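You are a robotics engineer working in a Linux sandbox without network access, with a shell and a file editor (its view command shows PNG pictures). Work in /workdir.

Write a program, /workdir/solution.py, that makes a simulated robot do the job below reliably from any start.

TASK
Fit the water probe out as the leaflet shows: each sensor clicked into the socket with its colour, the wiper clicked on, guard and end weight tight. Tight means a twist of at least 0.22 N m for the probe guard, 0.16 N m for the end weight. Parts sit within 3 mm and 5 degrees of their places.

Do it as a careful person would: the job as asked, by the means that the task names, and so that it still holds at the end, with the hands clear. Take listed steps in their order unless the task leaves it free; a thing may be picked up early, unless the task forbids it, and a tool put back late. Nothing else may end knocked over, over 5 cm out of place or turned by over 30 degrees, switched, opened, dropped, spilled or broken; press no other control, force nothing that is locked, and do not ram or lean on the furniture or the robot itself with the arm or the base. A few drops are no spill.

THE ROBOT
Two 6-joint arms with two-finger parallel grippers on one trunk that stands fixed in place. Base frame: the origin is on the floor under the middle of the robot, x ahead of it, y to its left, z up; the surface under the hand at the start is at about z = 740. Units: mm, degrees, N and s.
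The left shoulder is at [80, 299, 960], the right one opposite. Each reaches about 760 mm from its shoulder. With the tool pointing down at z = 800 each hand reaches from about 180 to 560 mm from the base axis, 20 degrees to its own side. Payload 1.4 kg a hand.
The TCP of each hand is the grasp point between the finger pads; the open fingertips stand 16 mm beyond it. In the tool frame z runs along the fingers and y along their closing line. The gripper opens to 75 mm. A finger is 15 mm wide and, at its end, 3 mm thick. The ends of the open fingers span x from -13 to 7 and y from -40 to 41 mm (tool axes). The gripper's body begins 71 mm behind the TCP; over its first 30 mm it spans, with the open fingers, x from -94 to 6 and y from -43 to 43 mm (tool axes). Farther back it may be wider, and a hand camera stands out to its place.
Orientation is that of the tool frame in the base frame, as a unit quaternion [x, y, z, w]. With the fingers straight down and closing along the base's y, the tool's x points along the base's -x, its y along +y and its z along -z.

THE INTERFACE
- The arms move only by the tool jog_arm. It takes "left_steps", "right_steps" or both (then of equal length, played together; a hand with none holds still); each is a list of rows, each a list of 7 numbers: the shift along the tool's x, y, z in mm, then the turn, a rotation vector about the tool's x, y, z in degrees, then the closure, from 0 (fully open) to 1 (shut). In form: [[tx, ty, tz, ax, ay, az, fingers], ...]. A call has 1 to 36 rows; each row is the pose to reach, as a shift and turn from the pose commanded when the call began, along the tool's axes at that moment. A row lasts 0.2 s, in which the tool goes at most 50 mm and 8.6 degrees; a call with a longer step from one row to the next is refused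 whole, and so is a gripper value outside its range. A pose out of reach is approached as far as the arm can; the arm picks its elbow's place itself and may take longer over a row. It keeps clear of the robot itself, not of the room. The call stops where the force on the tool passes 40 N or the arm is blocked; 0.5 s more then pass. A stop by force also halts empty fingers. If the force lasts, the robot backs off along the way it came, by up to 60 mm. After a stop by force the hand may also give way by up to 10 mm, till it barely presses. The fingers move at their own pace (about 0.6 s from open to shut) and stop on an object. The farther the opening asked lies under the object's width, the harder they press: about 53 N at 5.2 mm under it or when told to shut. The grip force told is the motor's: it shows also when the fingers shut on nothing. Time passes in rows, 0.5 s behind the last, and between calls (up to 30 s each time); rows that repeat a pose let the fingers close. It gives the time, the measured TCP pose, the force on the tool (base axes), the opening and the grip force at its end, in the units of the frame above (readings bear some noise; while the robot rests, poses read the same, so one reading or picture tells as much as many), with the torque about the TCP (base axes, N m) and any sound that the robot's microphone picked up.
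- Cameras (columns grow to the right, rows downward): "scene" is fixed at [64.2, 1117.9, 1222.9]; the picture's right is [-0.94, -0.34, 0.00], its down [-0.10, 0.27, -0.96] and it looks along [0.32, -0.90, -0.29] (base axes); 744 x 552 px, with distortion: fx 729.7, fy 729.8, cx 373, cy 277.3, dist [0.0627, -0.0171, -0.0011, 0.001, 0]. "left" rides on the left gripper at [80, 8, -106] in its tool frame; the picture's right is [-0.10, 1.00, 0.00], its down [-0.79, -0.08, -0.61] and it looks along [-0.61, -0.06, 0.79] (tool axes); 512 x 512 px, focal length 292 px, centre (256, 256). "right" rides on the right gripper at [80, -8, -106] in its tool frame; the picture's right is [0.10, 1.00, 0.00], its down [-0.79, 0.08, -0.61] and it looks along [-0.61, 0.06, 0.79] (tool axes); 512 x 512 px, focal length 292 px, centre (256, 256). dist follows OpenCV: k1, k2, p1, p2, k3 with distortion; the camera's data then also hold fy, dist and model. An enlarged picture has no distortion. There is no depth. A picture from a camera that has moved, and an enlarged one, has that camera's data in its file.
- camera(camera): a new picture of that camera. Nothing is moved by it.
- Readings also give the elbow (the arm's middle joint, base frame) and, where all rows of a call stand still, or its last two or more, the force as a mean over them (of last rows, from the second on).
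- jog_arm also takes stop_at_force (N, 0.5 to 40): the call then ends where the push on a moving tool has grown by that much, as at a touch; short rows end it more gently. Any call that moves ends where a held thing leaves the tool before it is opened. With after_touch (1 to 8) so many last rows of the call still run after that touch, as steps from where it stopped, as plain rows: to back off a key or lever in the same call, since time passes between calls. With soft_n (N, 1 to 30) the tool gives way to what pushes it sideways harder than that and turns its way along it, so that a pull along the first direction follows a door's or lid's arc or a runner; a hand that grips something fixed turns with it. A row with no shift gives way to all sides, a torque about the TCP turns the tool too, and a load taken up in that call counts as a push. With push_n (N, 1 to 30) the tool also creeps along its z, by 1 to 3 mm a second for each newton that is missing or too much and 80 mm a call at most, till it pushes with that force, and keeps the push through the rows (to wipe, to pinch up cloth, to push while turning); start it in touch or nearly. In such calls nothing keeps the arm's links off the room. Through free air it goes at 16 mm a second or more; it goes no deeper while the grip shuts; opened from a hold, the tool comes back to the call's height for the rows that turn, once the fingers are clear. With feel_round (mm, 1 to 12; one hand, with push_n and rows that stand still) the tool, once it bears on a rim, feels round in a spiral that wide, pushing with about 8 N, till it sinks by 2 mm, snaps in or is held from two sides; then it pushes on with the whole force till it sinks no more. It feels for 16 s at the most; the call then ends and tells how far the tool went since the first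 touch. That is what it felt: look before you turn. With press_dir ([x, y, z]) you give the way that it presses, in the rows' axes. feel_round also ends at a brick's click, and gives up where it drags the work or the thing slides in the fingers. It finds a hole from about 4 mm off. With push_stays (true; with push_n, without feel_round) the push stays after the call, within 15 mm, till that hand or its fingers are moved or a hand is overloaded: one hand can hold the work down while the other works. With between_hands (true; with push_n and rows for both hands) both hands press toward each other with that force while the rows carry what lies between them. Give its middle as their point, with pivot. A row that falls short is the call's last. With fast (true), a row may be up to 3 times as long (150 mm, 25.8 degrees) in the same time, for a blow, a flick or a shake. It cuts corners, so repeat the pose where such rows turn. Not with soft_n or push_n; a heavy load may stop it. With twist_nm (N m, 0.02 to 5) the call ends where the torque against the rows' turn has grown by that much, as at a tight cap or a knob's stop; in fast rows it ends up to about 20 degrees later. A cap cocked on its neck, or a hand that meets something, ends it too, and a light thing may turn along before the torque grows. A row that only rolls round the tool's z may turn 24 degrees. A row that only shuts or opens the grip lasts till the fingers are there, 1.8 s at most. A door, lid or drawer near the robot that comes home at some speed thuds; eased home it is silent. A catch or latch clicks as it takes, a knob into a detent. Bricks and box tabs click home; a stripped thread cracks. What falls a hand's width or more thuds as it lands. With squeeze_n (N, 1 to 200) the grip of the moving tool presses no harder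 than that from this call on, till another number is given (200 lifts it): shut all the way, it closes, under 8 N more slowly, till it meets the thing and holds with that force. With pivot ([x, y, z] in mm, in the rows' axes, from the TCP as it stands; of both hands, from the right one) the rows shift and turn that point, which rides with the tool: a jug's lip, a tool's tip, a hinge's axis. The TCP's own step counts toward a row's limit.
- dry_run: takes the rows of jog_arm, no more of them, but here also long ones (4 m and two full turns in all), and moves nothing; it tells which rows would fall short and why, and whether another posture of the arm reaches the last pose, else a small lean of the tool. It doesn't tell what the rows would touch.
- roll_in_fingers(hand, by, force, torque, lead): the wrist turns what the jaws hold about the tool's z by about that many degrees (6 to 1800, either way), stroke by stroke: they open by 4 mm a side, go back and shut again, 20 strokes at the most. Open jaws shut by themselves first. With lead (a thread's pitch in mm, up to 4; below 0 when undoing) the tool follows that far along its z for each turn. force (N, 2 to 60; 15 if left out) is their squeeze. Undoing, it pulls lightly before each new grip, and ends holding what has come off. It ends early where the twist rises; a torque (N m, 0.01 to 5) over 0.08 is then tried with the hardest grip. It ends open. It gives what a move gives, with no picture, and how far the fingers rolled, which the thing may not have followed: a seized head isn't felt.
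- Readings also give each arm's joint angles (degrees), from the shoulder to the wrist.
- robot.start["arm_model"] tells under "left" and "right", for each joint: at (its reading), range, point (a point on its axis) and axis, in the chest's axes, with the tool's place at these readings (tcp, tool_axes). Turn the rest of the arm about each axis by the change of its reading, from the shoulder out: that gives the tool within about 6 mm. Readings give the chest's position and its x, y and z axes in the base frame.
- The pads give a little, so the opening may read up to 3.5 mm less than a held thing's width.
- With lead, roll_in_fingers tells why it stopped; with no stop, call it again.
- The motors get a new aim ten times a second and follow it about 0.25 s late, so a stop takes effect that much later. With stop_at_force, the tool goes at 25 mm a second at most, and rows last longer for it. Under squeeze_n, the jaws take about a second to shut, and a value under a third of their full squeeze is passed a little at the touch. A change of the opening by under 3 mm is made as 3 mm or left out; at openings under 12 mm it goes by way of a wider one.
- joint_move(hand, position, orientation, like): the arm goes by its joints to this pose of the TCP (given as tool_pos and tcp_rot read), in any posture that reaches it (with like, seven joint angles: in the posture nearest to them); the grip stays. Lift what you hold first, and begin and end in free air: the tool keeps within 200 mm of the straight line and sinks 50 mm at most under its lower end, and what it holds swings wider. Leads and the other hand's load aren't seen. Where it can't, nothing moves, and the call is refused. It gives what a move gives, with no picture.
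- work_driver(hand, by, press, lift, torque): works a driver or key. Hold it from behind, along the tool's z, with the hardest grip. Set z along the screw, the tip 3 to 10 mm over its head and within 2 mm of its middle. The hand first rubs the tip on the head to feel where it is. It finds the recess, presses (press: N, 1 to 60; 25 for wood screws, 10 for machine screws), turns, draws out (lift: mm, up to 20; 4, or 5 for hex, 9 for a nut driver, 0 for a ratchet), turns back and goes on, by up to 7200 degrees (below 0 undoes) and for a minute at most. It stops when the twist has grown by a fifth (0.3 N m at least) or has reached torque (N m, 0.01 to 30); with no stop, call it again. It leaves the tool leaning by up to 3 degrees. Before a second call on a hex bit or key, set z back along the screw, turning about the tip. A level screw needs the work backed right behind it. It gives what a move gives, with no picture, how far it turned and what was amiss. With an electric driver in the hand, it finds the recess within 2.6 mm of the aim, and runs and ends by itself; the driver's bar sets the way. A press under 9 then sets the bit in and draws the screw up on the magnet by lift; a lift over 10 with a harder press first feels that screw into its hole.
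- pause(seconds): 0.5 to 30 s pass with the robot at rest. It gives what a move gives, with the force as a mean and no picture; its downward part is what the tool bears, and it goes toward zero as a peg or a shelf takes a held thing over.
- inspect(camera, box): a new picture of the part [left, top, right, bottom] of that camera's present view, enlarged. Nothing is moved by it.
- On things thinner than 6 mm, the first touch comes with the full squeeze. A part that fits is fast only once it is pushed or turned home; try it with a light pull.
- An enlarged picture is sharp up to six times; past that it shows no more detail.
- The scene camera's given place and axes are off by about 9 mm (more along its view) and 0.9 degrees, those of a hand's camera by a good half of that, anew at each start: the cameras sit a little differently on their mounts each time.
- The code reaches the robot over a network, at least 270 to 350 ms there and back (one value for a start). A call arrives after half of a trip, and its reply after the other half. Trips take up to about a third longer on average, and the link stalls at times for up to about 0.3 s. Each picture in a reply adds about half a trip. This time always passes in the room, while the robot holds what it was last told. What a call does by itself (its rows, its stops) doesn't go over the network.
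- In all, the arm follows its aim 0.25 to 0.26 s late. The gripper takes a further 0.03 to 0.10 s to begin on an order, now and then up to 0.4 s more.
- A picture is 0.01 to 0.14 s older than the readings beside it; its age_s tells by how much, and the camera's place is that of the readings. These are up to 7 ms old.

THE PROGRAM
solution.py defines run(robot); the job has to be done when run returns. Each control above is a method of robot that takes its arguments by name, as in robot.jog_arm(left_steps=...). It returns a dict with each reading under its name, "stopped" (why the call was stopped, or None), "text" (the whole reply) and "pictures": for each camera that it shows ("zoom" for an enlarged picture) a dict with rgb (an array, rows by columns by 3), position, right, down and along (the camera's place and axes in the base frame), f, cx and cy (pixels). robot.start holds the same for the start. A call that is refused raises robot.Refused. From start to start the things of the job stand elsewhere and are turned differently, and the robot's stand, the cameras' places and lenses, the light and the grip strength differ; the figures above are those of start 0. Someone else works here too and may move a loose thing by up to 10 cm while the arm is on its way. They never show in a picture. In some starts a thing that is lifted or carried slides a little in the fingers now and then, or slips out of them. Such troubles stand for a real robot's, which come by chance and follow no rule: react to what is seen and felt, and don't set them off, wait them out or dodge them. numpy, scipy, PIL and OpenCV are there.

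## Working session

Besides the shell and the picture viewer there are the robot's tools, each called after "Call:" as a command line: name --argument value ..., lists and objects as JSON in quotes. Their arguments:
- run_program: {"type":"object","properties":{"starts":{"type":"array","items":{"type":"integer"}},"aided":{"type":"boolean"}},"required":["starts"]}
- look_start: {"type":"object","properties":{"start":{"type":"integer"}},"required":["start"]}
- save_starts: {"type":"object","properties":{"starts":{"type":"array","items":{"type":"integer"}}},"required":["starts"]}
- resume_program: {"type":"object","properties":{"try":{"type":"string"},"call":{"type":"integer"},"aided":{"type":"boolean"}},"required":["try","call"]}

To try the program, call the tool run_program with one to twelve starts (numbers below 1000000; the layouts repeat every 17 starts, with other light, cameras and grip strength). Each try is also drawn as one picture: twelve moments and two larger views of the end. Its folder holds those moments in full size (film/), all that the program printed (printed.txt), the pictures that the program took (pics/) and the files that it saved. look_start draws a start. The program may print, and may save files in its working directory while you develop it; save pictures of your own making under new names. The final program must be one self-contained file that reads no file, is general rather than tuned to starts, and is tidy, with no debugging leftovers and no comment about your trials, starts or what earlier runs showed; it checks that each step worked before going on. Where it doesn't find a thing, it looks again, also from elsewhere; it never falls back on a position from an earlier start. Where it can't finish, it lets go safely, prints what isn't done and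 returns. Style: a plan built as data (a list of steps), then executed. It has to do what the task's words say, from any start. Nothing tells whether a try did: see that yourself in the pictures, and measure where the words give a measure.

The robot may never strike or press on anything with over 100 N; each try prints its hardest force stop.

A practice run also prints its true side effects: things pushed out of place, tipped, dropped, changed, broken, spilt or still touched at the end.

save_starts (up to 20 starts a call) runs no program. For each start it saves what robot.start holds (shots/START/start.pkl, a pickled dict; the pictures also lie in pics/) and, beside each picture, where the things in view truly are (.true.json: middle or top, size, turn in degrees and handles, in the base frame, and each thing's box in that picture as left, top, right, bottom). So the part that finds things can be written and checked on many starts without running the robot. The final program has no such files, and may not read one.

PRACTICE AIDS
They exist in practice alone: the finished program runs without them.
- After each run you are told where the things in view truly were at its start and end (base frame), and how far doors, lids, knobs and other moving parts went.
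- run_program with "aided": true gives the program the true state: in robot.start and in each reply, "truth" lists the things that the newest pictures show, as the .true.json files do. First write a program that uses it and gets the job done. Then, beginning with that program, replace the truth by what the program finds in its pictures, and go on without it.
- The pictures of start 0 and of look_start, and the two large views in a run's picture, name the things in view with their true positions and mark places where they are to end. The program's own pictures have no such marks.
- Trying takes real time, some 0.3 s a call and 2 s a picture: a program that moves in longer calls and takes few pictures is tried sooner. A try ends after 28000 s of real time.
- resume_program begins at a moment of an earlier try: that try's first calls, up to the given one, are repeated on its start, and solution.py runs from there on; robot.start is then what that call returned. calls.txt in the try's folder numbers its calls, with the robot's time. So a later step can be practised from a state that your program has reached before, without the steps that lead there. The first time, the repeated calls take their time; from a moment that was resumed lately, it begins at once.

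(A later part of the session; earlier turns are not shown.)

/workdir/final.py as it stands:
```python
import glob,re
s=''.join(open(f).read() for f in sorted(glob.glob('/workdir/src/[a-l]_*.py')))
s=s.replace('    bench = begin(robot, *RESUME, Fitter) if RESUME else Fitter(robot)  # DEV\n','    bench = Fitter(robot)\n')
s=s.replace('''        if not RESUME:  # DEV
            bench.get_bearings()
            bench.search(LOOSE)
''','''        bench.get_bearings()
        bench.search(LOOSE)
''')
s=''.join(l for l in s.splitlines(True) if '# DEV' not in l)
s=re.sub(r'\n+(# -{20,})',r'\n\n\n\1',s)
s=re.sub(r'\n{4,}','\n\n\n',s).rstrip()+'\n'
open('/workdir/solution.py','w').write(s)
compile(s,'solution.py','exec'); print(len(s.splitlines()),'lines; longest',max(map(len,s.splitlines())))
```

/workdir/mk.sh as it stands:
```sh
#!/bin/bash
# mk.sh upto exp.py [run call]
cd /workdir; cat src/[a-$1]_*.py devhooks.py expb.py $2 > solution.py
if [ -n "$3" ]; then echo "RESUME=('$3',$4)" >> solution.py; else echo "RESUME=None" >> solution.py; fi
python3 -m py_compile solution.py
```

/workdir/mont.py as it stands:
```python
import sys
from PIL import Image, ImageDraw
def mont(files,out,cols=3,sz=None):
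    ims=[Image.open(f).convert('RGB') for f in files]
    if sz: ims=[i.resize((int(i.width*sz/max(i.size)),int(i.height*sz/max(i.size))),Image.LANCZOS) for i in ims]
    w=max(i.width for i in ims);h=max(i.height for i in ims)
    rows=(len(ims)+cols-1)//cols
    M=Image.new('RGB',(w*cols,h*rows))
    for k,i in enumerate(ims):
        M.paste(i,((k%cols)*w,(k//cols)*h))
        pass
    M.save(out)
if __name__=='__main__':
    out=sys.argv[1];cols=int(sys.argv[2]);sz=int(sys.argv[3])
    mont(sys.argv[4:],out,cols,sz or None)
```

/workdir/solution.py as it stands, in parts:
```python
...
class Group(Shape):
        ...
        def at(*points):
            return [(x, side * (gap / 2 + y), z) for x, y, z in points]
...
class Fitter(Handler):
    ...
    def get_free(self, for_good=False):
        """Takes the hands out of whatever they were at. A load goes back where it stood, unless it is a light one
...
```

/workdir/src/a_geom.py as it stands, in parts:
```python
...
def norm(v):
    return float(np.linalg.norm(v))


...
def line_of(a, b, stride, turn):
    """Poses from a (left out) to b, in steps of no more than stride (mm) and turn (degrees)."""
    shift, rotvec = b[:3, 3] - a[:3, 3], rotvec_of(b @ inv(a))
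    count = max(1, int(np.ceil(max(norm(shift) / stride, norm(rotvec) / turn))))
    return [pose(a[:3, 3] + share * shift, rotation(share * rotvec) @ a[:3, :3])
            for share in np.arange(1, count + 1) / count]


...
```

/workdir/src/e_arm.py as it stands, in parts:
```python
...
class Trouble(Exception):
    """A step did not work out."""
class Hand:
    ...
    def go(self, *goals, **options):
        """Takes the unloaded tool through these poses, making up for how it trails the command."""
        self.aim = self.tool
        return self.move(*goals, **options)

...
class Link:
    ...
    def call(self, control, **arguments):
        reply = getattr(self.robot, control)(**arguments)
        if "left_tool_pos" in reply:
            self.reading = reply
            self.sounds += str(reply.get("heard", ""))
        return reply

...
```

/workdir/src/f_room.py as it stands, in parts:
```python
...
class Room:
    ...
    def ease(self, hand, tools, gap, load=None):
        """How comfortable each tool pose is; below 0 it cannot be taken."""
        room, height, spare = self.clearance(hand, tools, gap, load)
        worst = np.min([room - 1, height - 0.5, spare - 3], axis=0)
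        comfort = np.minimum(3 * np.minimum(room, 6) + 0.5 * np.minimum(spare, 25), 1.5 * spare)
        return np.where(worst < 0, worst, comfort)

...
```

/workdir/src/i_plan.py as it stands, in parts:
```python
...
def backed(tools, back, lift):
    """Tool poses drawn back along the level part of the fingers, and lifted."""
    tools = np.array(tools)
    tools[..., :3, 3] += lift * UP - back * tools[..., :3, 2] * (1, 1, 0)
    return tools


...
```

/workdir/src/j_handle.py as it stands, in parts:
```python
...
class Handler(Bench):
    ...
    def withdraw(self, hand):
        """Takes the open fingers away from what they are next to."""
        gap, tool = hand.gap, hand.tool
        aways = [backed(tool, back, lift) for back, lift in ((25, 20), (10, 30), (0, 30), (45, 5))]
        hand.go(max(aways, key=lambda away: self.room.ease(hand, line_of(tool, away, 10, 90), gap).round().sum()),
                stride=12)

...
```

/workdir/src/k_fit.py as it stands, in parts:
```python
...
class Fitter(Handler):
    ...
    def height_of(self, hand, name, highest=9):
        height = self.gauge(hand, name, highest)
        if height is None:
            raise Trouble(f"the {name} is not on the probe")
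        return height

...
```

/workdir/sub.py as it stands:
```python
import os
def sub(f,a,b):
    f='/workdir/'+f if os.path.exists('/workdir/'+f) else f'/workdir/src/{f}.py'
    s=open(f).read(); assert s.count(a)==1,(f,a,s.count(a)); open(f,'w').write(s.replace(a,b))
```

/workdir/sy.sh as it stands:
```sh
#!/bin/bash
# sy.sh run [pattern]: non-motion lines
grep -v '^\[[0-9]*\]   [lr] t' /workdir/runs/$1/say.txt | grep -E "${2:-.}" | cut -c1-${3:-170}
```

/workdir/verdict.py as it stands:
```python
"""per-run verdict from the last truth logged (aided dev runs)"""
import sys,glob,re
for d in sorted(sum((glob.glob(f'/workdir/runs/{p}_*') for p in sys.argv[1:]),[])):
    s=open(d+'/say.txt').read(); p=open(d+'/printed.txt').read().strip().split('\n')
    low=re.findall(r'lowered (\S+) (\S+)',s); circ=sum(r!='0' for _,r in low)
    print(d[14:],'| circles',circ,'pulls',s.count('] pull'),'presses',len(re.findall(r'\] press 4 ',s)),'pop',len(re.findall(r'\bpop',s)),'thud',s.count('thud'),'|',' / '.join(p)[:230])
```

```bash
cd /workdir && rm -rf src_bak12 && cp -r src src_bak12 && python3 - <<'E'
from sub import sub
sub('e_arm','''    def ease_off(self):''','''    def wait_for_rest(self):
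        """Waits till the arm has stopped swinging, as it does for a while when it is stretched far out."""
        for _ in range(6):
            before = self.tool
            self.link.call("pause", seconds=0.5)
            if norm((self.tool - before)[:3, 3]) < 0.3:
                return

    def ease_off(self):''')
sub('k_fit','''        for radius, enough in ((6 if near is None else 10, 0.55), (14, 0.45)):
''','''        for radius, enough in ((6 if near is None else 10, 0.55), (14, 0.55), (10, 0.45)):
''')
sub('k_fit','''                return seen.pose, view
''','''                return seen.pose, view
            hand.wait_for_rest()
''')
sub('k_fit','''            height = self.height_of(hand, name)
            if tight''','''            hand.wait_for_rest()
            height = self.height_of(hand, name)
            if tight''')
w='''    def withdraw(self, hand):
        """Takes the open fingers away from what they are next to."""
        gap, tool = hand.gap, hand.tool
        aways = [backed(tool, back, lift) for back, lift in ((25, 20), (10, 30), (0, 30), (45, 5))]
        hand.go(max(aways, key=lambda away: self.room.ease(hand, line_of(tool, away, 10, 90), gap).round().sum()),
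                stride=12)

'''
sub('j_handle',w,'')
sub('h_look','''        for _ in range(3):
            gap = max(hand.gap, 75 * (1 - hand.closure))
            route = self.room.route(hand, goal, gap, load) or self.room.route(hand, goal, gap, load, margin=7)
            if route is None:
                raise Trouble(f"the {hand.name} hand finds no free way")
            if not hand.go(*route, **options):
                return
        raise Trouble(f"the {hand.name} arm is held up")

''','''        for again in range(4):
            gap = max(hand.gap, 75 * (1 - hand.closure))
            route = self.room.route(hand, goal, gap, load) or self.room.route(hand, goal, gap, load, margin=7)
            if route is None and (again or hand.load):
                raise Trouble(f"the {hand.name} hand finds no free way")
            if route is None:
                self.withdraw(hand)
            elif not hand.go(*route, **options):
                return
        raise Trouble(f"the {hand.name} arm is held up")

'''+w)
sub('g_kit','''for pitch, depth in ((50, 17), (60, 15.6), (72, 14))]''','''for pitch, depth in ((50, 17), (60, 15.6))]''')
E
grep -n "get_free" src/*.py; grep -n "def backed" src/*.py
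```

```text
src/k_fit.py:339:    def get_free(self, for_good=False):
src/k_fit.py:355:                self.get_free(for_good=True)
src/l_main.py:25:            bench.get_free()
src/i_plan.py:15:def backed(tools, back, lift):
```

```bash
cd /workdir && python3 - <<'E'
from sub import sub
sub('l_main','''            bench.get_free()
''','''            bench.get_free(afresh=attempt == 4)
''')
sub('k_fit','''    def get_free(self, for_good=False):
        """Takes the hands out of whatever they were at. A load goes back where it stood, unless it is a light one
        that can be fitted as it is held."""''','''    def get_free(self, afresh=False):
        """Takes the hands out of whatever they were at. A load goes back where it stood, unless it is a light one
        that can be fitted as it is held; afresh gives that grip up too."""''')
sub('k_fit','''                if for_good or isinstance''','''                self.failed += [(hand, hand.grip)] * afresh
                if afresh or isinstance''')
sub('k_fit','''self.get_free(for_good=True)''','''self.get_free(afresh=True)''')
E
python3 final.py && python3 lint.py; wc solution.py; ./mk.sh l exp0.py
```

```text
2116 lines; longest 120
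unused def run
  2116  12858 104696 solution.py
```

Call:
run_program --starts '[117,110,116,105,106,107,108,109,111,112,113,114]' --aided true

```text
start 117: the program ran to its end; ended at 727 s after 415 calls; force stops 0; side effects: none; picture: runs/072_start117/film.png
truly, at the start (base frame, mm): bumper ring middle [580.0, -181.0, 745.0], turned -71.0 degrees; green oxygen sensor middle [436.0, 372.0, 783.0], turned -59.0 degrees; blue acidity sensor middle [455.0, 341.0, 783.0], turned -59.0 degrees; yellow turbidity sensor middle [474.0, 310.0, 783.0], turned -59.0 degrees; red conductivity sensor middle [493.0, 279.0, 783.0], turned -59.0 degrees; wiper shaft middle [511.0, 249.0, 795.0], turned -59.0 degrees; wiper brush middle [536.0, 209.0, 780.0], turned -59.0 degrees; probe guard middle [611.0, -53.0, 769.0], turned 21.0 degrees; end weight middle [371.0, -285.0, 750.0], turned -47.0 degrees; silicone bung middle [520.0, 615.0, 753.0], turned -90.0 degrees; sensor holder middle [485.0, 291.0, 765.0], turned -59.0 degrees; funnel lid middle [585.0, 555.0, 753.0], turned -90.0 degrees
truly, at the end (base frame, mm): bumper ring middle [561.0, 60.0, 847.0], turned -42.0 degrees; green oxygen sensor middle [436.0, 372.0, 783.0], turned -59.0 degrees; blue acidity sensor middle [455.0, 341.0, 783.0], turned -59.0 degrees; yellow turbidity sensor middle [474.0, 310.0, 783.0], turned -59.0 degrees; red conductivity sensor middle [493.0, 279.0, 783.0], turned -59.0 degrees; wiper shaft middle [511.0, 249.0, 795.0], turned -59.0 degrees; wiper brush middle [536.0, 209.0, 780.0], turned -59.0 degrees; probe guard middle [611.0, -53.0, 769.0], turned 21.0 degrees; end weight middle [371.0, -285.0, 750.0], turned -47.0 degrees
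Trying again: the bumper ring is not on the probe.
Trying again: the bumper ring is nowhere to be seen.
Trying again: the bumper ring is nowhere to be seen.
Trying again: the bumper ring is nowhere to be seen.
Trying again: the bumper ring is nowhere to be seen.
Stopped: the bumper ring is nowhere to be seen.
Not done: bumper ring, blue sensor, red sensor, green sensor, yellow sensor, wiper shaft, wiper brush, probe guard, end weight.

start 110: the program ran to its end; ended at 1048 s after 636 calls; force stops 0; side effects: none; picture: runs/072_start110/film.png
truly, at the start (base frame, mm): bumper ring middle [401.0, 19.0, 745.0], turned -25.0 degrees; green oxygen sensor middle [421.0, 316.0, 783.0], turned -94.0 degrees; blue acidity sensor middle [419.0, 280.0, 783.0], turned -94.0 degrees; yellow turbidity sensor middle [416.0, 244.0, 783.0], turned -94.0 degrees; red conductivity sensor middle [414.0, 208.0, 783.0], turned -94.0 degrees; wiper shaft middle [411.0, 172.0, 795.0], turned -94.0 degrees; wiper brush middle [408.0, 126.0, 780.0], turned -94.0 degrees; probe guard middle [361.0, -226.0, 769.0], turned 165.0 degrees; end weight middle [560.0, -245.0, 750.0], turned 71.0 degrees; sensor holder middle [415.0, 222.0, 765.0], turned -94.0 degrees; funnel lid middle [535.0, 505.0, 753.0], turned -90.0 degrees; probe leaflet middle [704.0, 75.0, 873.0], turned -84.0 degrees; silicone bung middle [470.0, 565.0, 753.0], turned -90.0 degrees
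truly, at the end (base frame, mm): bumper ring middle [510.0, 10.0, 830.0], turned -40.0 degrees; green oxygen sensor middle [522.0, -2.0, 877.0], turned -135.0 degrees; blue acidity sensor middle [498.0, 22.0, 877.0], turned -99.0 degrees; yellow turbidity sensor middle [522.0, 22.0, 877.0], turned -154.0 degrees; red conductivity sensor middle [498.0, -2.0, 877.0], turned -98.0 degrees; wiper shaft middle [510.0, 10.0, 889.0], turned -74.0 degrees; wiper brush middle [510.0, 3.0, 931.0], turned -90.0 degrees; probe guard middle [510.0, 10.0, 902.0], turned -155.0 degrees; end weight middle [510.0, 10.0, 971.0], turned 101.0 degrees; silicone bung middle [470.0, 565.0, 753.0], turned -90.0 degrees; sensor holder middle [415.0, 222.0, 765.0], turned -94.0 degrees
Trying again: the probe guard is not on the probe.
The probe is fitted out.

start 116: the program ran to its end; ended at 1088 s after 681 calls; force stops 1, the hardest at 42 N; side effects: none; picture: runs/072_start116/film.png
truly, at the start (base frame, mm): bumper ring middle [624.0, 99.0, 745.0], turned -109.0 degrees; green oxygen sensor middle [327.0, 582.0, 783.0], turned -45.0 degrees; blue acidity sensor middle [353.0, 556.0, 783.0], turned -45.0 degrees; yellow turbidity sensor middle [378.0, 531.0, 783.0], turned -45.0 degrees; red conductivity sensor middle [404.0, 505.0, 783.0], turned -45.0 degrees; wiper shaft middle [429.0, 480.0, 795.0], turned -45.0 degrees; wiper brush middle [462.0, 447.0, 780.0], turned -45.0 degrees; probe guard middle [568.0, 272.0, 769.0], turned 107.0 degrees; end weight middle [318.0, 211.0, 750.0], turned 52.0 degrees; funnel lid middle [92.0, 735.0, 753.0], turned -45.0 degrees; silicone bung middle [4.0, 732.0, 753.0], turned -45.0 degrees; sensor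 holder middle [394.0, 515.0, 765.0], turned -45.0 degrees; filter funnel middle [11.0, 824.0, 779.0], turned -45.0 degrees
truly, at the end (base frame, mm): bumper ring middle [425.0, 368.0, 830.0], turned -76.0 degrees; green oxygen sensor middle [441.0, 368.0, 877.0], turned -82.0 degrees; blue acidity sensor middle [408.0, 368.0, 877.0], turned -84.0 degrees; yellow turbidity sensor middle [424.0, 384.0, 877.0], turned -103.0 degrees; red conductivity sensor middle [424.0, 351.0, 877.0], turned -50.0 degrees; wiper shaft middle [424.0, 368.0, 889.0], turned -28.0 degrees; wiper brush middle [429.0, 363.0, 931.0], turned -43.0 degrees; probe guard middle [424.0, 368.0, 902.0], turned -151.0 degrees; end weight middle [424.0, 368.0, 971.0], turned 142.0 degrees; sensor holder middle [394.0, 515.0, 765.0], turned -45.0 degrees; funnel lid middle [92.0, 735.0, 753.0], turned -45.0 degrees
Trying again: the green sensor has not clicked in.
Trying again: the red sensor has not clicked in.
The probe is fitted out.

start 105: the program ran to its end; ended at 1106 s after 633 calls; force stops 0; side effects: none; picture: runs/072_start105/film.png
truly, at the start (base frame, mm): bumper ring middle [357.0, -27.0, 745.0], turned -64.0 degrees; green oxygen sensor middle [531.0, 250.0, 783.0], turned -112.0 degrees; blue acidity sensor middle [517.0, 217.0, 783.0], turned -112.0 degrees; yellow turbidity sensor middle [504.0, 184.0, 783.0], turned -112.0 degrees; red conductivity sensor middle [490.0, 150.0, 783.0], turned -112.0 degrees; wiper shaft middle [477.0, 117.0, 795.0], turned -112.0 degrees; wiper brush middle [460.0, 74.0, 780.0], turned -112.0 degrees; probe guard middle [627.0, -101.0, 769.0], turned 145.0 degrees; end weight middle [450.0, -197.0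, 750.0], turned -59.0 degrees; silicone bung middle [470.0, 515.0, 753.0], turned -90.0 degrees; filter funnel middle [540.0, 575.0, 779.0], turned -90.0 degrees; funnel lid middle [535.0, 455.0, 753.0], turned -90.0 degrees; suction flask middle [505.0, 697.0, 795.0], turned -90.0 degrees; sensor holder middle [496.0, 163.0, 765.0], turned -112.0 degrees
truly, at the end (base frame, mm): green oxygen sensor middle [522.0, -52.0, 877.0], turned -146.0 degrees; blue acidity sensor middle [498.0, -29.0, 877.0], turned -148.0 degrees; yellow turbidity sensor middle [522.0, -29.0, 877.0], turned -171.0 degrees; red conductivity sensor middle [498.0, -52.0, 877.0], turned -113.0 degrees; wiper shaft middle [510.0, -40.0, 889.0], turned -161.0 degrees; wiper brush middle [510.0, -47.0, 931.0], turned -91.0 degrees; probe guard middle [510.0, -40.0, 902.0], turned -122.0 degrees; end weight middle [510.0, -40.0, 971.0], turned -45.0 degrees; silicone bung middle [470.0, 515.0, 753.0], turned -90.0 degrees
The probe is fitted out.

start 106: the program ran to its end; ended at 994 s after 603 calls; force stops 0; side effects: none; picture: runs/072_start106/film.png
truly, at the start (base frame, mm): bumper ring middle [523.0, -282.0, 745.0], turned 63.0 degrees; green oxygen sensor middle [500.0, 262.0, 783.0], turned -103.0 degrees; blue acidity sensor middle [492.0, 227.0, 783.0], turned -103.0 degrees; yellow turbidity sensor middle [484.0, 192.0, 783.0], turned -103.0 degrees; red conductivity sensor middle [476.0, 157.0, 783.0], turned -103.0 degrees; wiper shaft middle [468.0, 122.0, 795.0], turned -103.0 degrees; wiper brush middle [457.0, 76.0, 780.0], turned -103.0 degrees; probe guard middle [540.0, -150.0, 769.0], turned 82.0 degrees; end weight middle [657.0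, -3.0, 750.0], turned 26.0 degrees; silicone bung middle [520.0, 615.0, 753.0], turned -90.0 degrees; funnel lid middle [585.0, 555.0, 753.0], turned -90.0 degrees
truly, at the end (base frame, mm): bumper ring middle [560.0, 59.0, 830.0], turned 99.0 degrees; green oxygen sensor middle [572.0, 48.0, 877.0], turned -126.0 degrees; blue acidity sensor middle [548.0, 71.0, 877.0], turned -139.0 degrees; yellow turbidity sensor middle [572.0, 71.0, 877.0], turned -162.0 degrees; red conductivity sensor middle [548.0, 48.0, 877.0], turned -103.0 degrees; wiper shaft middle [560.0, 60.0, 889.0], turned -76.0 degrees; wiper brush middle [560.0, 53.0, 931.0], turned -91.0 degrees; probe guard middle [560.0, 60.0, 902.0], turned -149.0 degrees; end weight middle [560.0, 60.0, 971.0], turned 29.0 degrees
The probe is fitted out.

start 107: the program ran to its end; ended at 1100 s after 685 calls; force stops 0; side effects: none; picture: runs/072_start107/film.png
truly, at the start (base frame, mm): bumper ring middle [458.0, -236.0, 745.0], turned -123.0 degrees; green oxygen sensor middle [442.0, 296.0, 783.0], turned -103.0 degrees; blue acidity sensor middle [433.0, 261.0, 783.0], turned -103.0 degrees; yellow turbidity sensor middle [425.0, 226.0, 783.0], turned -103.0 degrees; red conductivity sensor middle [417.0, 191.0, 783.0], turned -103.0 degrees; wiper shaft middle [408.0, 156.0, 795.0], turned -103.0 degrees; wiper brush middle [398.0, 110.0, 780.0], turned -103.0 degrees; probe guard middle [618.0, 14.0, 769.0], turned 42.0 degrees; end weight middle [491.0, -87.0, 750.0], turned -93.0 degrees; silicone bung middle [470.0, 665.0, 753.0], turned -90.0 degrees; sensor holder middle [420.0, 204.0, 765.0], turned -103.0 degrees; funnel lid middle [535.0, 605.0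, 753.0], turned -90.0 degrees; filter funnel middle [540.0, 725.0, 779.0], turned -90.0 degrees
truly, at the end (base frame, mm): bumper ring middle [510.0, 110.0, 830.0], turned -95.0 degrees; green oxygen sensor middle [522.0, 98.0, 877.0], turned -129.0 degrees; blue acidity sensor middle [498.0, 121.0, 877.0], turned -145.0 degrees; yellow turbidity sensor middle [522.0, 121.0, 877.0], turned -170.0 degrees; red conductivity sensor middle [498.0, 98.0, 877.0], turned -103.0 degrees; wiper shaft middle [510.0, 110.0, 889.0], turned -76.0 degrees; wiper brush middle [510.0, 103.0, 931.0], turned -90.0 degrees; probe guard middle [510.0, 110.0, 902.0], turned -101.0 degrees; end weight middle [510.0, 110.0, 971.0], turned -73.0 degrees
The probe is fitted out.

start 108: the program ran to its end; ended at 1143 s after 669 calls; force stops 0; side effects: none; picture: runs/072_start108/film.png
truly, at the start (base frame, mm): bumper ring middle [664.0, 9.0, 745.0], turned 36.0 degrees; green oxygen sensor middle [432.0, 258.0, 783.0], turned -77.0 degrees; blue acidity sensor middle [440.0, 223.0, 783.0], turned -77.0 degrees; yellow turbidity sensor middle [448.0, 188.0, 783.0], turned -77.0 degrees; red conductivity sensor middle [456.0, 153.0, 783.0], turned -77.0 degrees; wiper shaft middle [464.0, 117.0, 795.0], turned -77.0 degrees; wiper brush middle [474.0, 72.0, 780.0], turned -77.0 degrees; probe guard middle [489.0, -191.0, 769.0], turned -167.0 degrees; end weight middle [525.0, -362.0, 750.0], turned -115.0 degrees; sensor holder middle [453.0, 166.0, 765.0], turned -77.0 degrees
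truly, at the end (base frame, mm): bumper ring middle [561.0, -40.0, 830.0], turned 12.0 degrees; green oxygen sensor middle [572.0, -52.0, 877.0], turned -107.0 degrees; blue acidity sensor middle [548.0, -29.0, 877.0], turned -114.0 degrees; yellow turbidity sensor middle [572.0, -29.0, 877.0], turned -132.0 degrees; red conductivity sensor middle [548.0, -52.0, 877.0], turned -77.0 degrees; wiper shaft middle [560.0, -40.0, 889.0], turned -121.0 degrees; wiper brush middle [560.0, -47.0, 931.0], turned -91.0 degrees; probe guard middle [560.0, -40.0, 902.0], turned -143.0 degrees; end weight middle [560.0, -40.0, 971.0], turned -74.0 degrees
The probe is fitted out.

start 109: the program ran to its end; ended at 976 s after 584 calls; force stops 0; side effects: none; picture: runs/072_start109/film.png
truly, at the start (base frame, mm): bumper ring middle [422.0, -287.0, 745.0], turned 90.0 degrees; green oxygen sensor middle [511.0, 294.0, 783.0], turned -108.0 degrees; blue acidity sensor middle [500.0, 260.0, 783.0], turned -108.0 degrees; yellow turbidity sensor middle [488.0, 225.0, 783.0], turned -108.0 degrees; red conductivity sensor middle [477.0, 191.0, 783.0], turned -108.0 degrees; wiper shaft middle [466.0, 157.0, 795.0], turned -108.0 degrees; wiper brush middle [451.0, 113.0, 780.0], turned -108.0 degrees; probe guard middle [592.0, -256.0, 769.0], turned 77.0 degrees; end weight middle [380.0, -189.0, 750.0], turned -82.0 degrees; silicone bung middle [470.0, 565.0, 753.0], turned -90.0 degrees; funnel lid middle [535.0, 505.0, 753.0], turned -90.0 degrees; filter funnel middle [540.0, 625.0, 779.0], turned -90.0 degrees; sensor holder middle [481.0, 205.0, 765.0], turned -108.0 degrees; suction flask middle [505.0, 747.0, 795.0], turned -90.0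 degrees
truly, at the end (base frame, mm): bumper ring middle [510.0, 10.0, 830.0], turned 124.0 degrees; green oxygen sensor middle [522.0, -2.0, 877.0], turned -143.0 degrees; blue acidity sensor middle [498.0, 21.0, 877.0], turned -149.0 degrees; yellow turbidity sensor middle [522.0, 21.0, 877.0], turned -175.0 degrees; red conductivity sensor middle [498.0, -2.0, 877.0], turned -114.0 degrees; wiper shaft middle [510.0, 10.0, 889.0], turned -86.0 degrees; wiper brush middle [510.0, 3.0, 931.0], turned -90.0 degrees; probe guard middle [510.0, 10.0, 902.0], turned -148.0 degrees; end weight middle [510.0, 10.0, 971.0], turned -58.0 degrees; silicone bung middle [470.0, 565.0, 753.0], turned -90.0 degrees
The probe is fitted out.

start 111: the program ran to its end; ended at 1148 s after 683 calls; force stops 1, the hardest at 42 N; side effects: none; picture: runs/072_start111/film.png
truly, at the start (base frame, mm): bumper ring middle [387.0, -39.0, 745.0], turned 122.0 degrees; green oxygen sensor middle [452.0, 284.0, 783.0], turned -129.0 degrees; blue acidity sensor middle [429.0, 256.0, 783.0], turned -129.0 degrees; yellow turbidity sensor middle [407.0, 228.0, 783.0], turned -129.0 degrees; red conductivity sensor middle [384.0, 200.0, 783.0], turned -129.0 degrees; wiper shaft middle [361.0, 172.0, 795.0], turned -129.0 degrees; wiper brush middle [332.0, 136.0, 780.0], turned -129.0 degrees; probe guard middle [550.0, -159.0, 769.0], turned -170.0 degrees; end weight middle [622.0, 64.0, 750.0], turned 3.0 degrees; sensor holder middle [393.0, 211.0, 765.0], turned -129.0 degrees
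truly, at the end (base frame, mm): bumper ring middle [510.0, 110.0, 830.0], turned 140.0 degrees; green oxygen sensor middle [522.0, 98.0, 877.0], turned -141.0 degrees; blue acidity sensor middle [498.0, 121.0, 877.0], turned -179.0 degrees; yellow turbidity sensor middle [522.0, 121.0, 877.0], turned 167.0 degrees; red conductivity sensor middle [498.0, 98.0, 877.0], turned -123.0 degrees; wiper shaft middle [510.0, 110.0, 889.0], turned -104.0 degrees; wiper brush middle [510.0, 103.0, 931.0], turned -89.0 degrees; probe guard middle [510.0, 110.0, 902.0], turned -144.0 degrees; end weight middle [510.0, 110.0, 971.0], turned -6.0 degrees; sensor holder middle [393.0, 211.0, 765.0], turned -129.0 degrees
Trying again: the blue sensor has not clicked in.
Trying again: the right arm is held up.
The probe is fitted out.

start 112: the program ran to its end; ended at 1360 s after 809 calls; force stops 0; side effects: none; picture: runs/072_start112/film.png
truly, at the start (base frame, mm): bumper ring middle [528.0, 7.0, 745.0], turned 142.0 degrees; green oxygen sensor middle [302.0, 602.0, 783.0], turned -67.0 degrees; blue acidity sensor middle [316.0, 569.0, 783.0], turned -67.0 degrees; yellow turbidity sensor middle [330.0, 536.0, 783.0], turned -67.0 degrees; red conductivity sensor middle [344.0, 502.0, 783.0], turned -67.0 degrees; wiper shaft middle [357.0, 469.0, 795.0], turned -67.0 degrees; wiper brush middle [376.0, 426.0, 780.0], turned -67.0 degrees; probe guard middle [556.0, 227.0, 769.0], turned -156.0 degrees; end weight middle [512.0, 433.0, 750.0], turned -138.0 degrees; funnel lid middle [92.0, 665.0, 753.0], turned -45.0 degrees; sensor holder middle [338.0, 515.0, 765.0], turned -67.0 degrees; filter funnel middle [11.0, 753.0, 779.0],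 turned -45.0 degrees; suction flask middle [-101.0, 815.0, 795.0], turned -45.0 degrees
truly, at the end (base frame, mm): bumper ring middle [424.0, 297.0, 830.0], turned 174.0 degrees; green oxygen sensor middle [441.0, 297.0, 877.0], turned -124.0 degrees; blue acidity sensor middle [408.0, 297.0, 877.0], turned -109.0 degrees; yellow turbidity sensor middle [424.0, 314.0, 877.0], turned -135.0 degrees; red conductivity sensor middle [424.0, 280.0, 877.0], turned -78.0 degrees; wiper shaft middle [424.0, 297.0, 889.0], turned -145.0 degrees; wiper brush middle [429.0, 292.0, 931.0], turned -46.0 degrees; probe guard middle [424.0, 297.0, 902.0], turned 104.0 degrees; end weight middle [424.0, 297.0, 971.0], turned -169.0 degrees; sensor holder middle [338.0, 516.0, 765.0], turned -67.0 degrees; funnel lid middle [92.0, 665.0, 753.0], turned -45.0 degrees; silicone bung middle [4.0, 661.0, 753.0], turned -45.0 degrees
Trying again: the bumper ring slipped out of the fingers.
Trying again: the bumper ring is not where it was.
The probe is fitted out.

start 113: the program ran to its end; ended at 1105 s after 660 calls; force stops 0; side effects: none; picture: runs/072_start113/film.png
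truly, at the start (base frame, mm): bumper ring middle [686.0, -13.0, 745.0], turned 112.0 degrees; green oxygen sensor middle [550.0, 300.0, 783.0], turned -123.0 degrees; blue acidity sensor middle [530.0, 270.0, 783.0], turned -123.0 degrees; yellow turbidity sensor middle [510.0, 240.0, 783.0], turned -123.0 degrees; red conductivity sensor middle [491.0, 210.0, 783.0], turned -123.0 degrees; wiper shaft middle [471.0, 180.0, 795.0], turned -123.0 degrees; wiper brush middle [445.0, 141.0, 780.0], turned -123.0 degrees; probe guard middle [526.0, -207.0, 769.0], turned 173.0 degrees; end weight middle [420.0, -316.0, 750.0], turned -10.0 degrees; silicone bung middle [520.0, 515.0, 753.0], turned -90.0 degrees; filter funnel middle [590.0, 575.0, 779.0], turned -90.0 degrees; funnel lid middle [585.0, 455.0, 753.0], turned -90.0 degrees; suction flask middle [555.0, 697.0, 795.0], turned -90.0 degrees; sensor holder middle [498.0, 222.0, 765.0], turned -123.0 degrees
truly, at the end (base frame, mm): bumper ring middle [560.0, -40.0, 830.0], turned 93.0 degrees; green oxygen sensor middle [572.0, -52.0, 877.0], turned -152.0 degrees; blue acidity sensor middle [548.0, -29.0, 877.0], turned -161.0 degrees; yellow turbidity sensor middle [572.0, -29.0, 877.0], turned 179.0 degrees; red conductivity sensor middle [548.0, -52.0, 877.0], turned -124.0 degrees; wiper shaft middle [560.0, -40.0, 889.0], turned -165.0 degrees; wiper brush middle [560.0, -47.0, 931.0], turned -90.0 degrees; probe guard middle [560.0, -40.0, 902.0], turned -147.0 degrees; end weight middle [560.0, -40.0, 971.0], turned 18.0 degrees
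The probe is fitted out.

start 114: the program ran to its end; ended at 1016 s after 573 calls; force stops 0; side effects: none; picture: runs/072_start114/film.png
truly, at the start (base frame, mm): bumper ring middle [451.0, -437.0, 745.0], turned -137.0 degrees; green oxygen sensor middle [459.0, 266.0, 783.0], turned -92.0 degrees; blue acidity sensor middle [458.0, 230.0, 783.0], turned -92.0 degrees; yellow turbidity sensor middle [457.0, 194.0, 783.0], turned -92.0 degrees; red conductivity sensor middle [455.0, 158.0, 783.0], turned -92.0 degrees; wiper shaft middle [454.0, 122.0, 795.0], turned -92.0 degrees; wiper brush middle [452.0, 75.0, 780.0], turned -92.0 degrees; probe guard middle [602.0, -227.0, 769.0], turned 50.0 degrees; end weight middle [447.0, -314.0, 750.0], turned -51.0 degrees; silicone bung middle [520.0, 515.0, 753.0], turned -90.0 degrees; funnel lid middle [585.0, 455.0, 753.0], turned -90.0 degrees; sensor holder middle [456.0, 172.0, 765.0], turned -92.0 degrees; filter funnel middle [590.0, 575.0, 779.0], turned -90.0 degrees; suction flask middle [555.0, 697.0, 795.0], turned -90.0 degrees
truly, at the end (base frame, mm): bumper ring middle [560.0, -40.0, 830.0], turned -82.0 degrees; green oxygen sensor middle [572.0, -52.0, 877.0], turned -120.0 degrees; blue acidity sensor middle [548.0, -29.0, 877.0], turned -123.0 degrees; yellow turbidity sensor middle [572.0, -29.0, 877.0], turned -145.0 degrees; red conductivity sensor middle [548.0, -52.0, 877.0], turned -94.0 degrees; wiper shaft middle [560.0, -40.0, 889.0], turned -134.0 degrees; wiper brush middle [560.0, -47.0, 931.0], turned -89.0 degrees; probe guard middle [560.0, -40.0, 902.0], turned -93.0 degrees; end weight middle [560.0, -40.0, 971.0], turned -30.0 degrees
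The probe is fitted out.
```

```bash
cd /workdir; python3 verdict.py 072 | cut -c1-110; ./sy.sh 072_start117 '.' 190 | sed -n '/STEP bumper/,$p' | grep -v confirm | head -60
```

```text
072_start105 | circles 3 pulls 0 presses 6 pop 0 thud 0 | The probe is fitted out.
072_start106 | circles 2 pulls 0 presses 6 pop 0 thud 0 | The probe is fitted out.
072_start107 | circles 2 pulls 0 presses 6 pop 0 thud 0 | The probe is fitted out.
072_start108 | circles 4 pulls 0 presses 6 pop 0 thud 0 | The probe is fitted out.
072_start109 | circles 3 pulls 0 presses 6 pop 0 thud 0 | The probe is fitted out.
072_start110 | circles 3 pulls 0 presses 6 pop 0 thud 0 | Trying again: the probe guard is not on the probe. /
072_start111 | circles 3 pulls 1 presses 7 pop 0 thud 0 | Trying again: the blue sensor has not clicked in. / 
072_start112 | circles 4 pulls 0 presses 6 pop 0 thud 0 | Trying again: the bumper ring slipped out of the fin
072_start113 | circles 3 pulls 0 presses 6 pop 0 thud 0 | The probe is fitted out.
072_start114 | circles 2 pulls 0 presses 6 pop 0 thud 0 | The probe is fitted out.
072_start116 | circles 3 pulls 0 presses 8 pop 1 thud 0 | Trying again: the green sensor has not clicked in. /
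072_start117 | circles 0 pulls 0 presses 0 pop 0 thud 0 | Trying again: the bumper ring is not on the probe. /
[64] STEP bumper ring 50 114.2
[64] choice bumper ring right 0 21 False
[66] look bumper ring 0.98 [ 580.1  -184.2   736.45] [-0.08  1.91 -3.55] [-0.24  0.41  0.  ] ('T', 580, -181, 740, -71, 0)
[68] look bumper ring 0.96 [ 581.07 -185.64  736.62] [ 0.97 -1.44  0.17] [ 0.08 -0.04 -0.01] ('T', 580, -181, 740, -71, 0)
[69] reach 0 [1.01 1.46 0.52]
[70] reach 1 [-2.19  0.46  0.03]
[71] reach 2 [ 0.6  -0.96  0.13]
[72] gripped 3.5 [-0.4  -1.05  0.92]
[75] load bumper ring 0.95 [ 0.75 -0.24 -1.72] [-0.62 -0.3  -0.06] 149
[75] engagement 4.314553574005863
[77] probe bumper ring 0.95 [ 0.24 -0.44 -0.18] [ 0.14  0.11 -0.06]
[77] load bumper ring 0.97 [-0.   -0.01  0.07] [ 0.06  0.02 -0.03] 149
[77] rel [-0.6  3.2 45.8 -0.1  0. ] ('T', 557, 59, 871, -43, 0)
[79] probe bumper ring 0.85 [ 0.4  -0.61  0.1 ] [ 0.02  0.13 -0.03]
[79] load bumper ring 0.93 [-0.   -0.01  0.11] [ 0.05 -0.09 -0.04] 150
[79] rel [ 1.   0.3 31.  -0.4  0.3] ('T', 560, 61, 856, -43, 0)
[81] probe bumper ring 0.81 [ 0.66 -0.89  0.27] [0.03 0.18 0.01]
[81] load bumper ring 0.96 [ 0.04 -0.01  0.02] [ 0.04  0.01 -0.03] 150
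[81] rel [-0.6 -0.5 29.   0.2  0.1] ('T', 560, 59, 854, -43, 0)
[84] lowered 25 0 20.5 [5.  2.9 3.3] ('T', 562, 59, 846, -41, 4)
[85] probe bumper ring 0.69 [-0.19 -0.05  0.14] [0.18 0.01 0.01]
[86] wide
[86] load bumper ring 0.98 [-0.69  0.57 -1.68] [-3.31  1.05  2.06] 122
[86] rel [ 0.1 -1.5 22.3 -2.4 -2.9] ('T', 562, 59, 845, -41, 4)
[89] probe None 0.71 [-0.14  0.19  0.84] [ 0.05  0.21 -0.14]
[89] gauge bumper ring 0.62 [ 0.14  0.14 16.76] [10.95 -2.8  -0.52] ('T', 561, 59, 833, -42, 14)
[91] probe None 0.58 [ 0.25 -0.71  0.65] [ 0.19 -0.07 -0.04]
[92] reach 0 [ 0.65 -0.23  1.07]
[93] reach 1 [-0.04 -0.43  0.26]
[102] probe None 0.65 [ 0.86 -0.49  1.36] [ 0.16  0.13 -0.14]
[102] gauge bumper ring 0.38 [-0.63 -0.24 20.66] [ 8.36 -3.19 -0.62] ('T', 561, 60, 831, -42, 16)
[102] TROUBLE the bumper ring is not on the probe ('T', 561, 60, 831, -42, 16)
[102] CHECKPOINT 102 bumper ring
[102] STEP bumper ring 58 174.7
[105] probe None 0.72 [-0.76 -0.89  0.3 ] [-0.09  0.02  0.03]
[105] gauge bumper ring 0.35 [-0.04 -0.11 19.71] [ 8.34 -0.46 -0.1 ] ('T', 561, 60, 831, -42, 16)
[167] TROUBLE the bumper ring is nowhere to be seen ('T', 561, 60, 831, -42, 16)
[167] CHECKPOINT 167 bumper ring
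[167] STEP bumper ring 103 301.3
[226] probe None 0.71 [-0.02  0.35  0.21] [-0.06 -0.17  0.12]
[226] gauge bumper ring 0.36 [-0.01 -0.15 20.68] [7.59 0.04 0.01] ('T', 561, 60, 831, -42, 16)
[226] TROUBLE the bumper ring is nowhere to be seen ('T', 561, 60, 831, -42, 16)
[226] CHECKPOINT 226 bumper ring
[226] STEP bumper ring 129 393.9
[228] probe None 0.67 [0.07 1.23 0.32] [ 0.01 -0.03  0.14]
[228] gauge bumper ring 0.33 [-0.01 -0.22 20.57] [7.31 0.07 0.02] ('T', 561, 60, 831, -42, 16)
[291] TROUBLE the bumper ring is nowhere to be seen ('T', 561, 60, 831, -42, 16)
[291] CHECKPOINT 291 bumper ring
[291] STEP bumper ring 173 511.7
[350] probe None 0.68 [0.14 1.09 0.58] [-0.06 -0.18  0.17]
[350] gauge bumper ring 0.35 [-0.04 -0.15 20.63] [7.51 0.17 0.03] ('T', 561, 60, 831, -42, 16)
[350] TROUBLE the bumper ring is nowhere to be seen ('T', 561, 60, 831, -42, 16)
[350] CHECKPOINT 350 bumper ring
[350] STEP bumper ring 203 608.4
[352] probe None 0.66 [0.17 0.56 0.9 ] [-0.08 -0.12  0.09]
[352] gauge bumper ring 0.36 [-0.03 -0.22 19.78] [ 8.17 -0.83 -0.17] ('T', 561, 60, 831, -42, 16)
[413] TROUBLE the bumper ring is nowhere to be seen ('T', 561, 60, 831, -42, 16)
```

```bash
cd /workdir && d=runs/072_start117/dbg; python3 mont.py /tmp/m.png 3 480 $d/0081_load*.jpg $d/0086_load*.jpg $d/0089_gauge*.jpg $d/0091_probe*.jpg $d/0102_gauge*.jpg $d/0105_gauge*.jpg; grep -E '^\[(8[0-9]|9[0-9]|10[0-2])\]   [lr] t' runs/072_start117/say.txt | cut -c1-200
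```

```text
[80]   r t147.5 [575.52  30.44 874.26] n2 err [ 0.74 -0.88  0.22] [-0.11 -0.01 -0.05] F[-0.2, 1.0, 0.6] T[-0.02, 0.01, -0.01] gap 3.5/23.9  
[82]   r t149.4 [575.93  29.94 869.53] n2 err [ 0.61 -0.74 -0.73] [-0.04  0.26 -0.1 ] F[-1.5, 0.0, 1.2] T[-0.06, 0.07, -0.03] gap 3.5/24.1  
[83]   r t150.7 [576.8   31.13 866.17] n2 err [ 1.85  0.02 -0.09] [ 0.14 -0.11  0.06] F[4.5, 2.5, 2.3] T[0.0, 0.05, 0.02] gap 3.5/24.4  
[84]   r t151.7 [576.49  31.83 865.78] n1 err [2.25 0.76 1.07] [ 0.22 -0.2  -0.05] F[5.0, 2.9, 3.3] T[0.03, -0.05, 0.01] gap 3.5/24.6  
[87]   r t155.4 [576.89  31.72 866.3 ] n2 err [2.65 0.65 1.58] [ 0.37 -0.31  0.01] F[5.4, 3.0, 0.4] T[-0.06, 0.08, -0.01] gap 13.5/0.1 {'squeeze_n': 200} 
[88]   r t156.9 [570.25  27.28 891.53] n3 err [-0.83 -0.42 -4.77] [-0.48  0.65  0.  ] F[-1.9, -1.4, -2.7] T[0.05, -0.09, 0.0] gap 13.5/0.0  
[90]   r t161.6 [552.33  50.4  886.65] n1 err [-1.58 -0.52  0.63] [-0.23  0.05  0.3 ] F[-2.1, -1.1, -0.3] T[0.02, 0.02, 0.01] gap 53.5/0.0  
[92]   r t163.3 [554.8   49.96 883.71] n1 err [ 0.65 -0.23  1.07] [ 0.02 -0.18 -0.18] F[-3.9, -3.7, 0.2] T[-0.02, -0.01, 0.01] gap 53.5/0.1  
[93]   r t164.9 [554.11  49.76 882.9 ] n3 err [-0.04 -0.43  0.26] [ 0.13 -0.04 -0.22] F[-10.1, -6.0, 0.0] T[-0.02, 0.01, 0.0] gap 53.5/0.0  
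[94]   r t166.1 [554.3   49.76 879.2 ] n2 err [ 0.18 -0.18  0.3 ] [-0. -0. -0.] F[0.6, 0.7, 2.1] T[-0.04, 0.04, -0.02] gap 53.5/0.0  
[95]   r t167.3 [553.89  50.36 875.91] n2 err [-0.17  0.26  1.01] [ 0.03 -0.1  -0.01] F[1.3, 0.7, 0.1] T[-0.03, 0.04, 0.01] gap 53.5/0.1  
[96]   r t168.5 [554.29  51.77 872.41] n2 err [0.13 1.73 1.51] [ 0.11 -0.12  0.16] F[-1.7, -1.3, 3.3] T[-0.06, 0.07, 0.07] gap 53.5/0.3  
[97]   r t169.8 [554.87  51.95 869.03] n2 err [0.77 2.54 2.14] [ 0.31 -0.28  0.07] F[-0.1, 0.5, 1.9] T[0.01, 0.02, 0.04] gap 53.5/0.4  
[98]   r t171.0 [554.47  51.75 864.83] n2 err [0.66 3.04 1.94] [ 0.41 -0.25  0.12] F[-4.4, -2.9, 1.6] T[-0.05, 0.05, 0.03] gap 53.5/0.6  
[99]   r t172.3 [556.81  52.89 864.04] n2 err [3.13 4.81 5.15] [ 1.07 -1.12  0.16] F[3.2, 3.1, 2.4] T[-0.03, 0.03, 0.03] gap 53.5/0.3  
[100]   r t173.3 [557.4   54.39 864.57] n1 err [0.59 1.49 2.02] [ 0.23 -0.2   0.19] F[-4.8, -3.2, 1.3] T[0.01, -0.02, 0.01] gap 53.5/0.1  
[101]   r t174.7 [554.33  49.37 883.67] n2 err [ 0.18 -0.83 -2.97] [ 0.    0.19 -0.12] F[0.7, -0.6, -3.4] T[0.05, -0.07, 0.03] gap 53.5/0.0  
```

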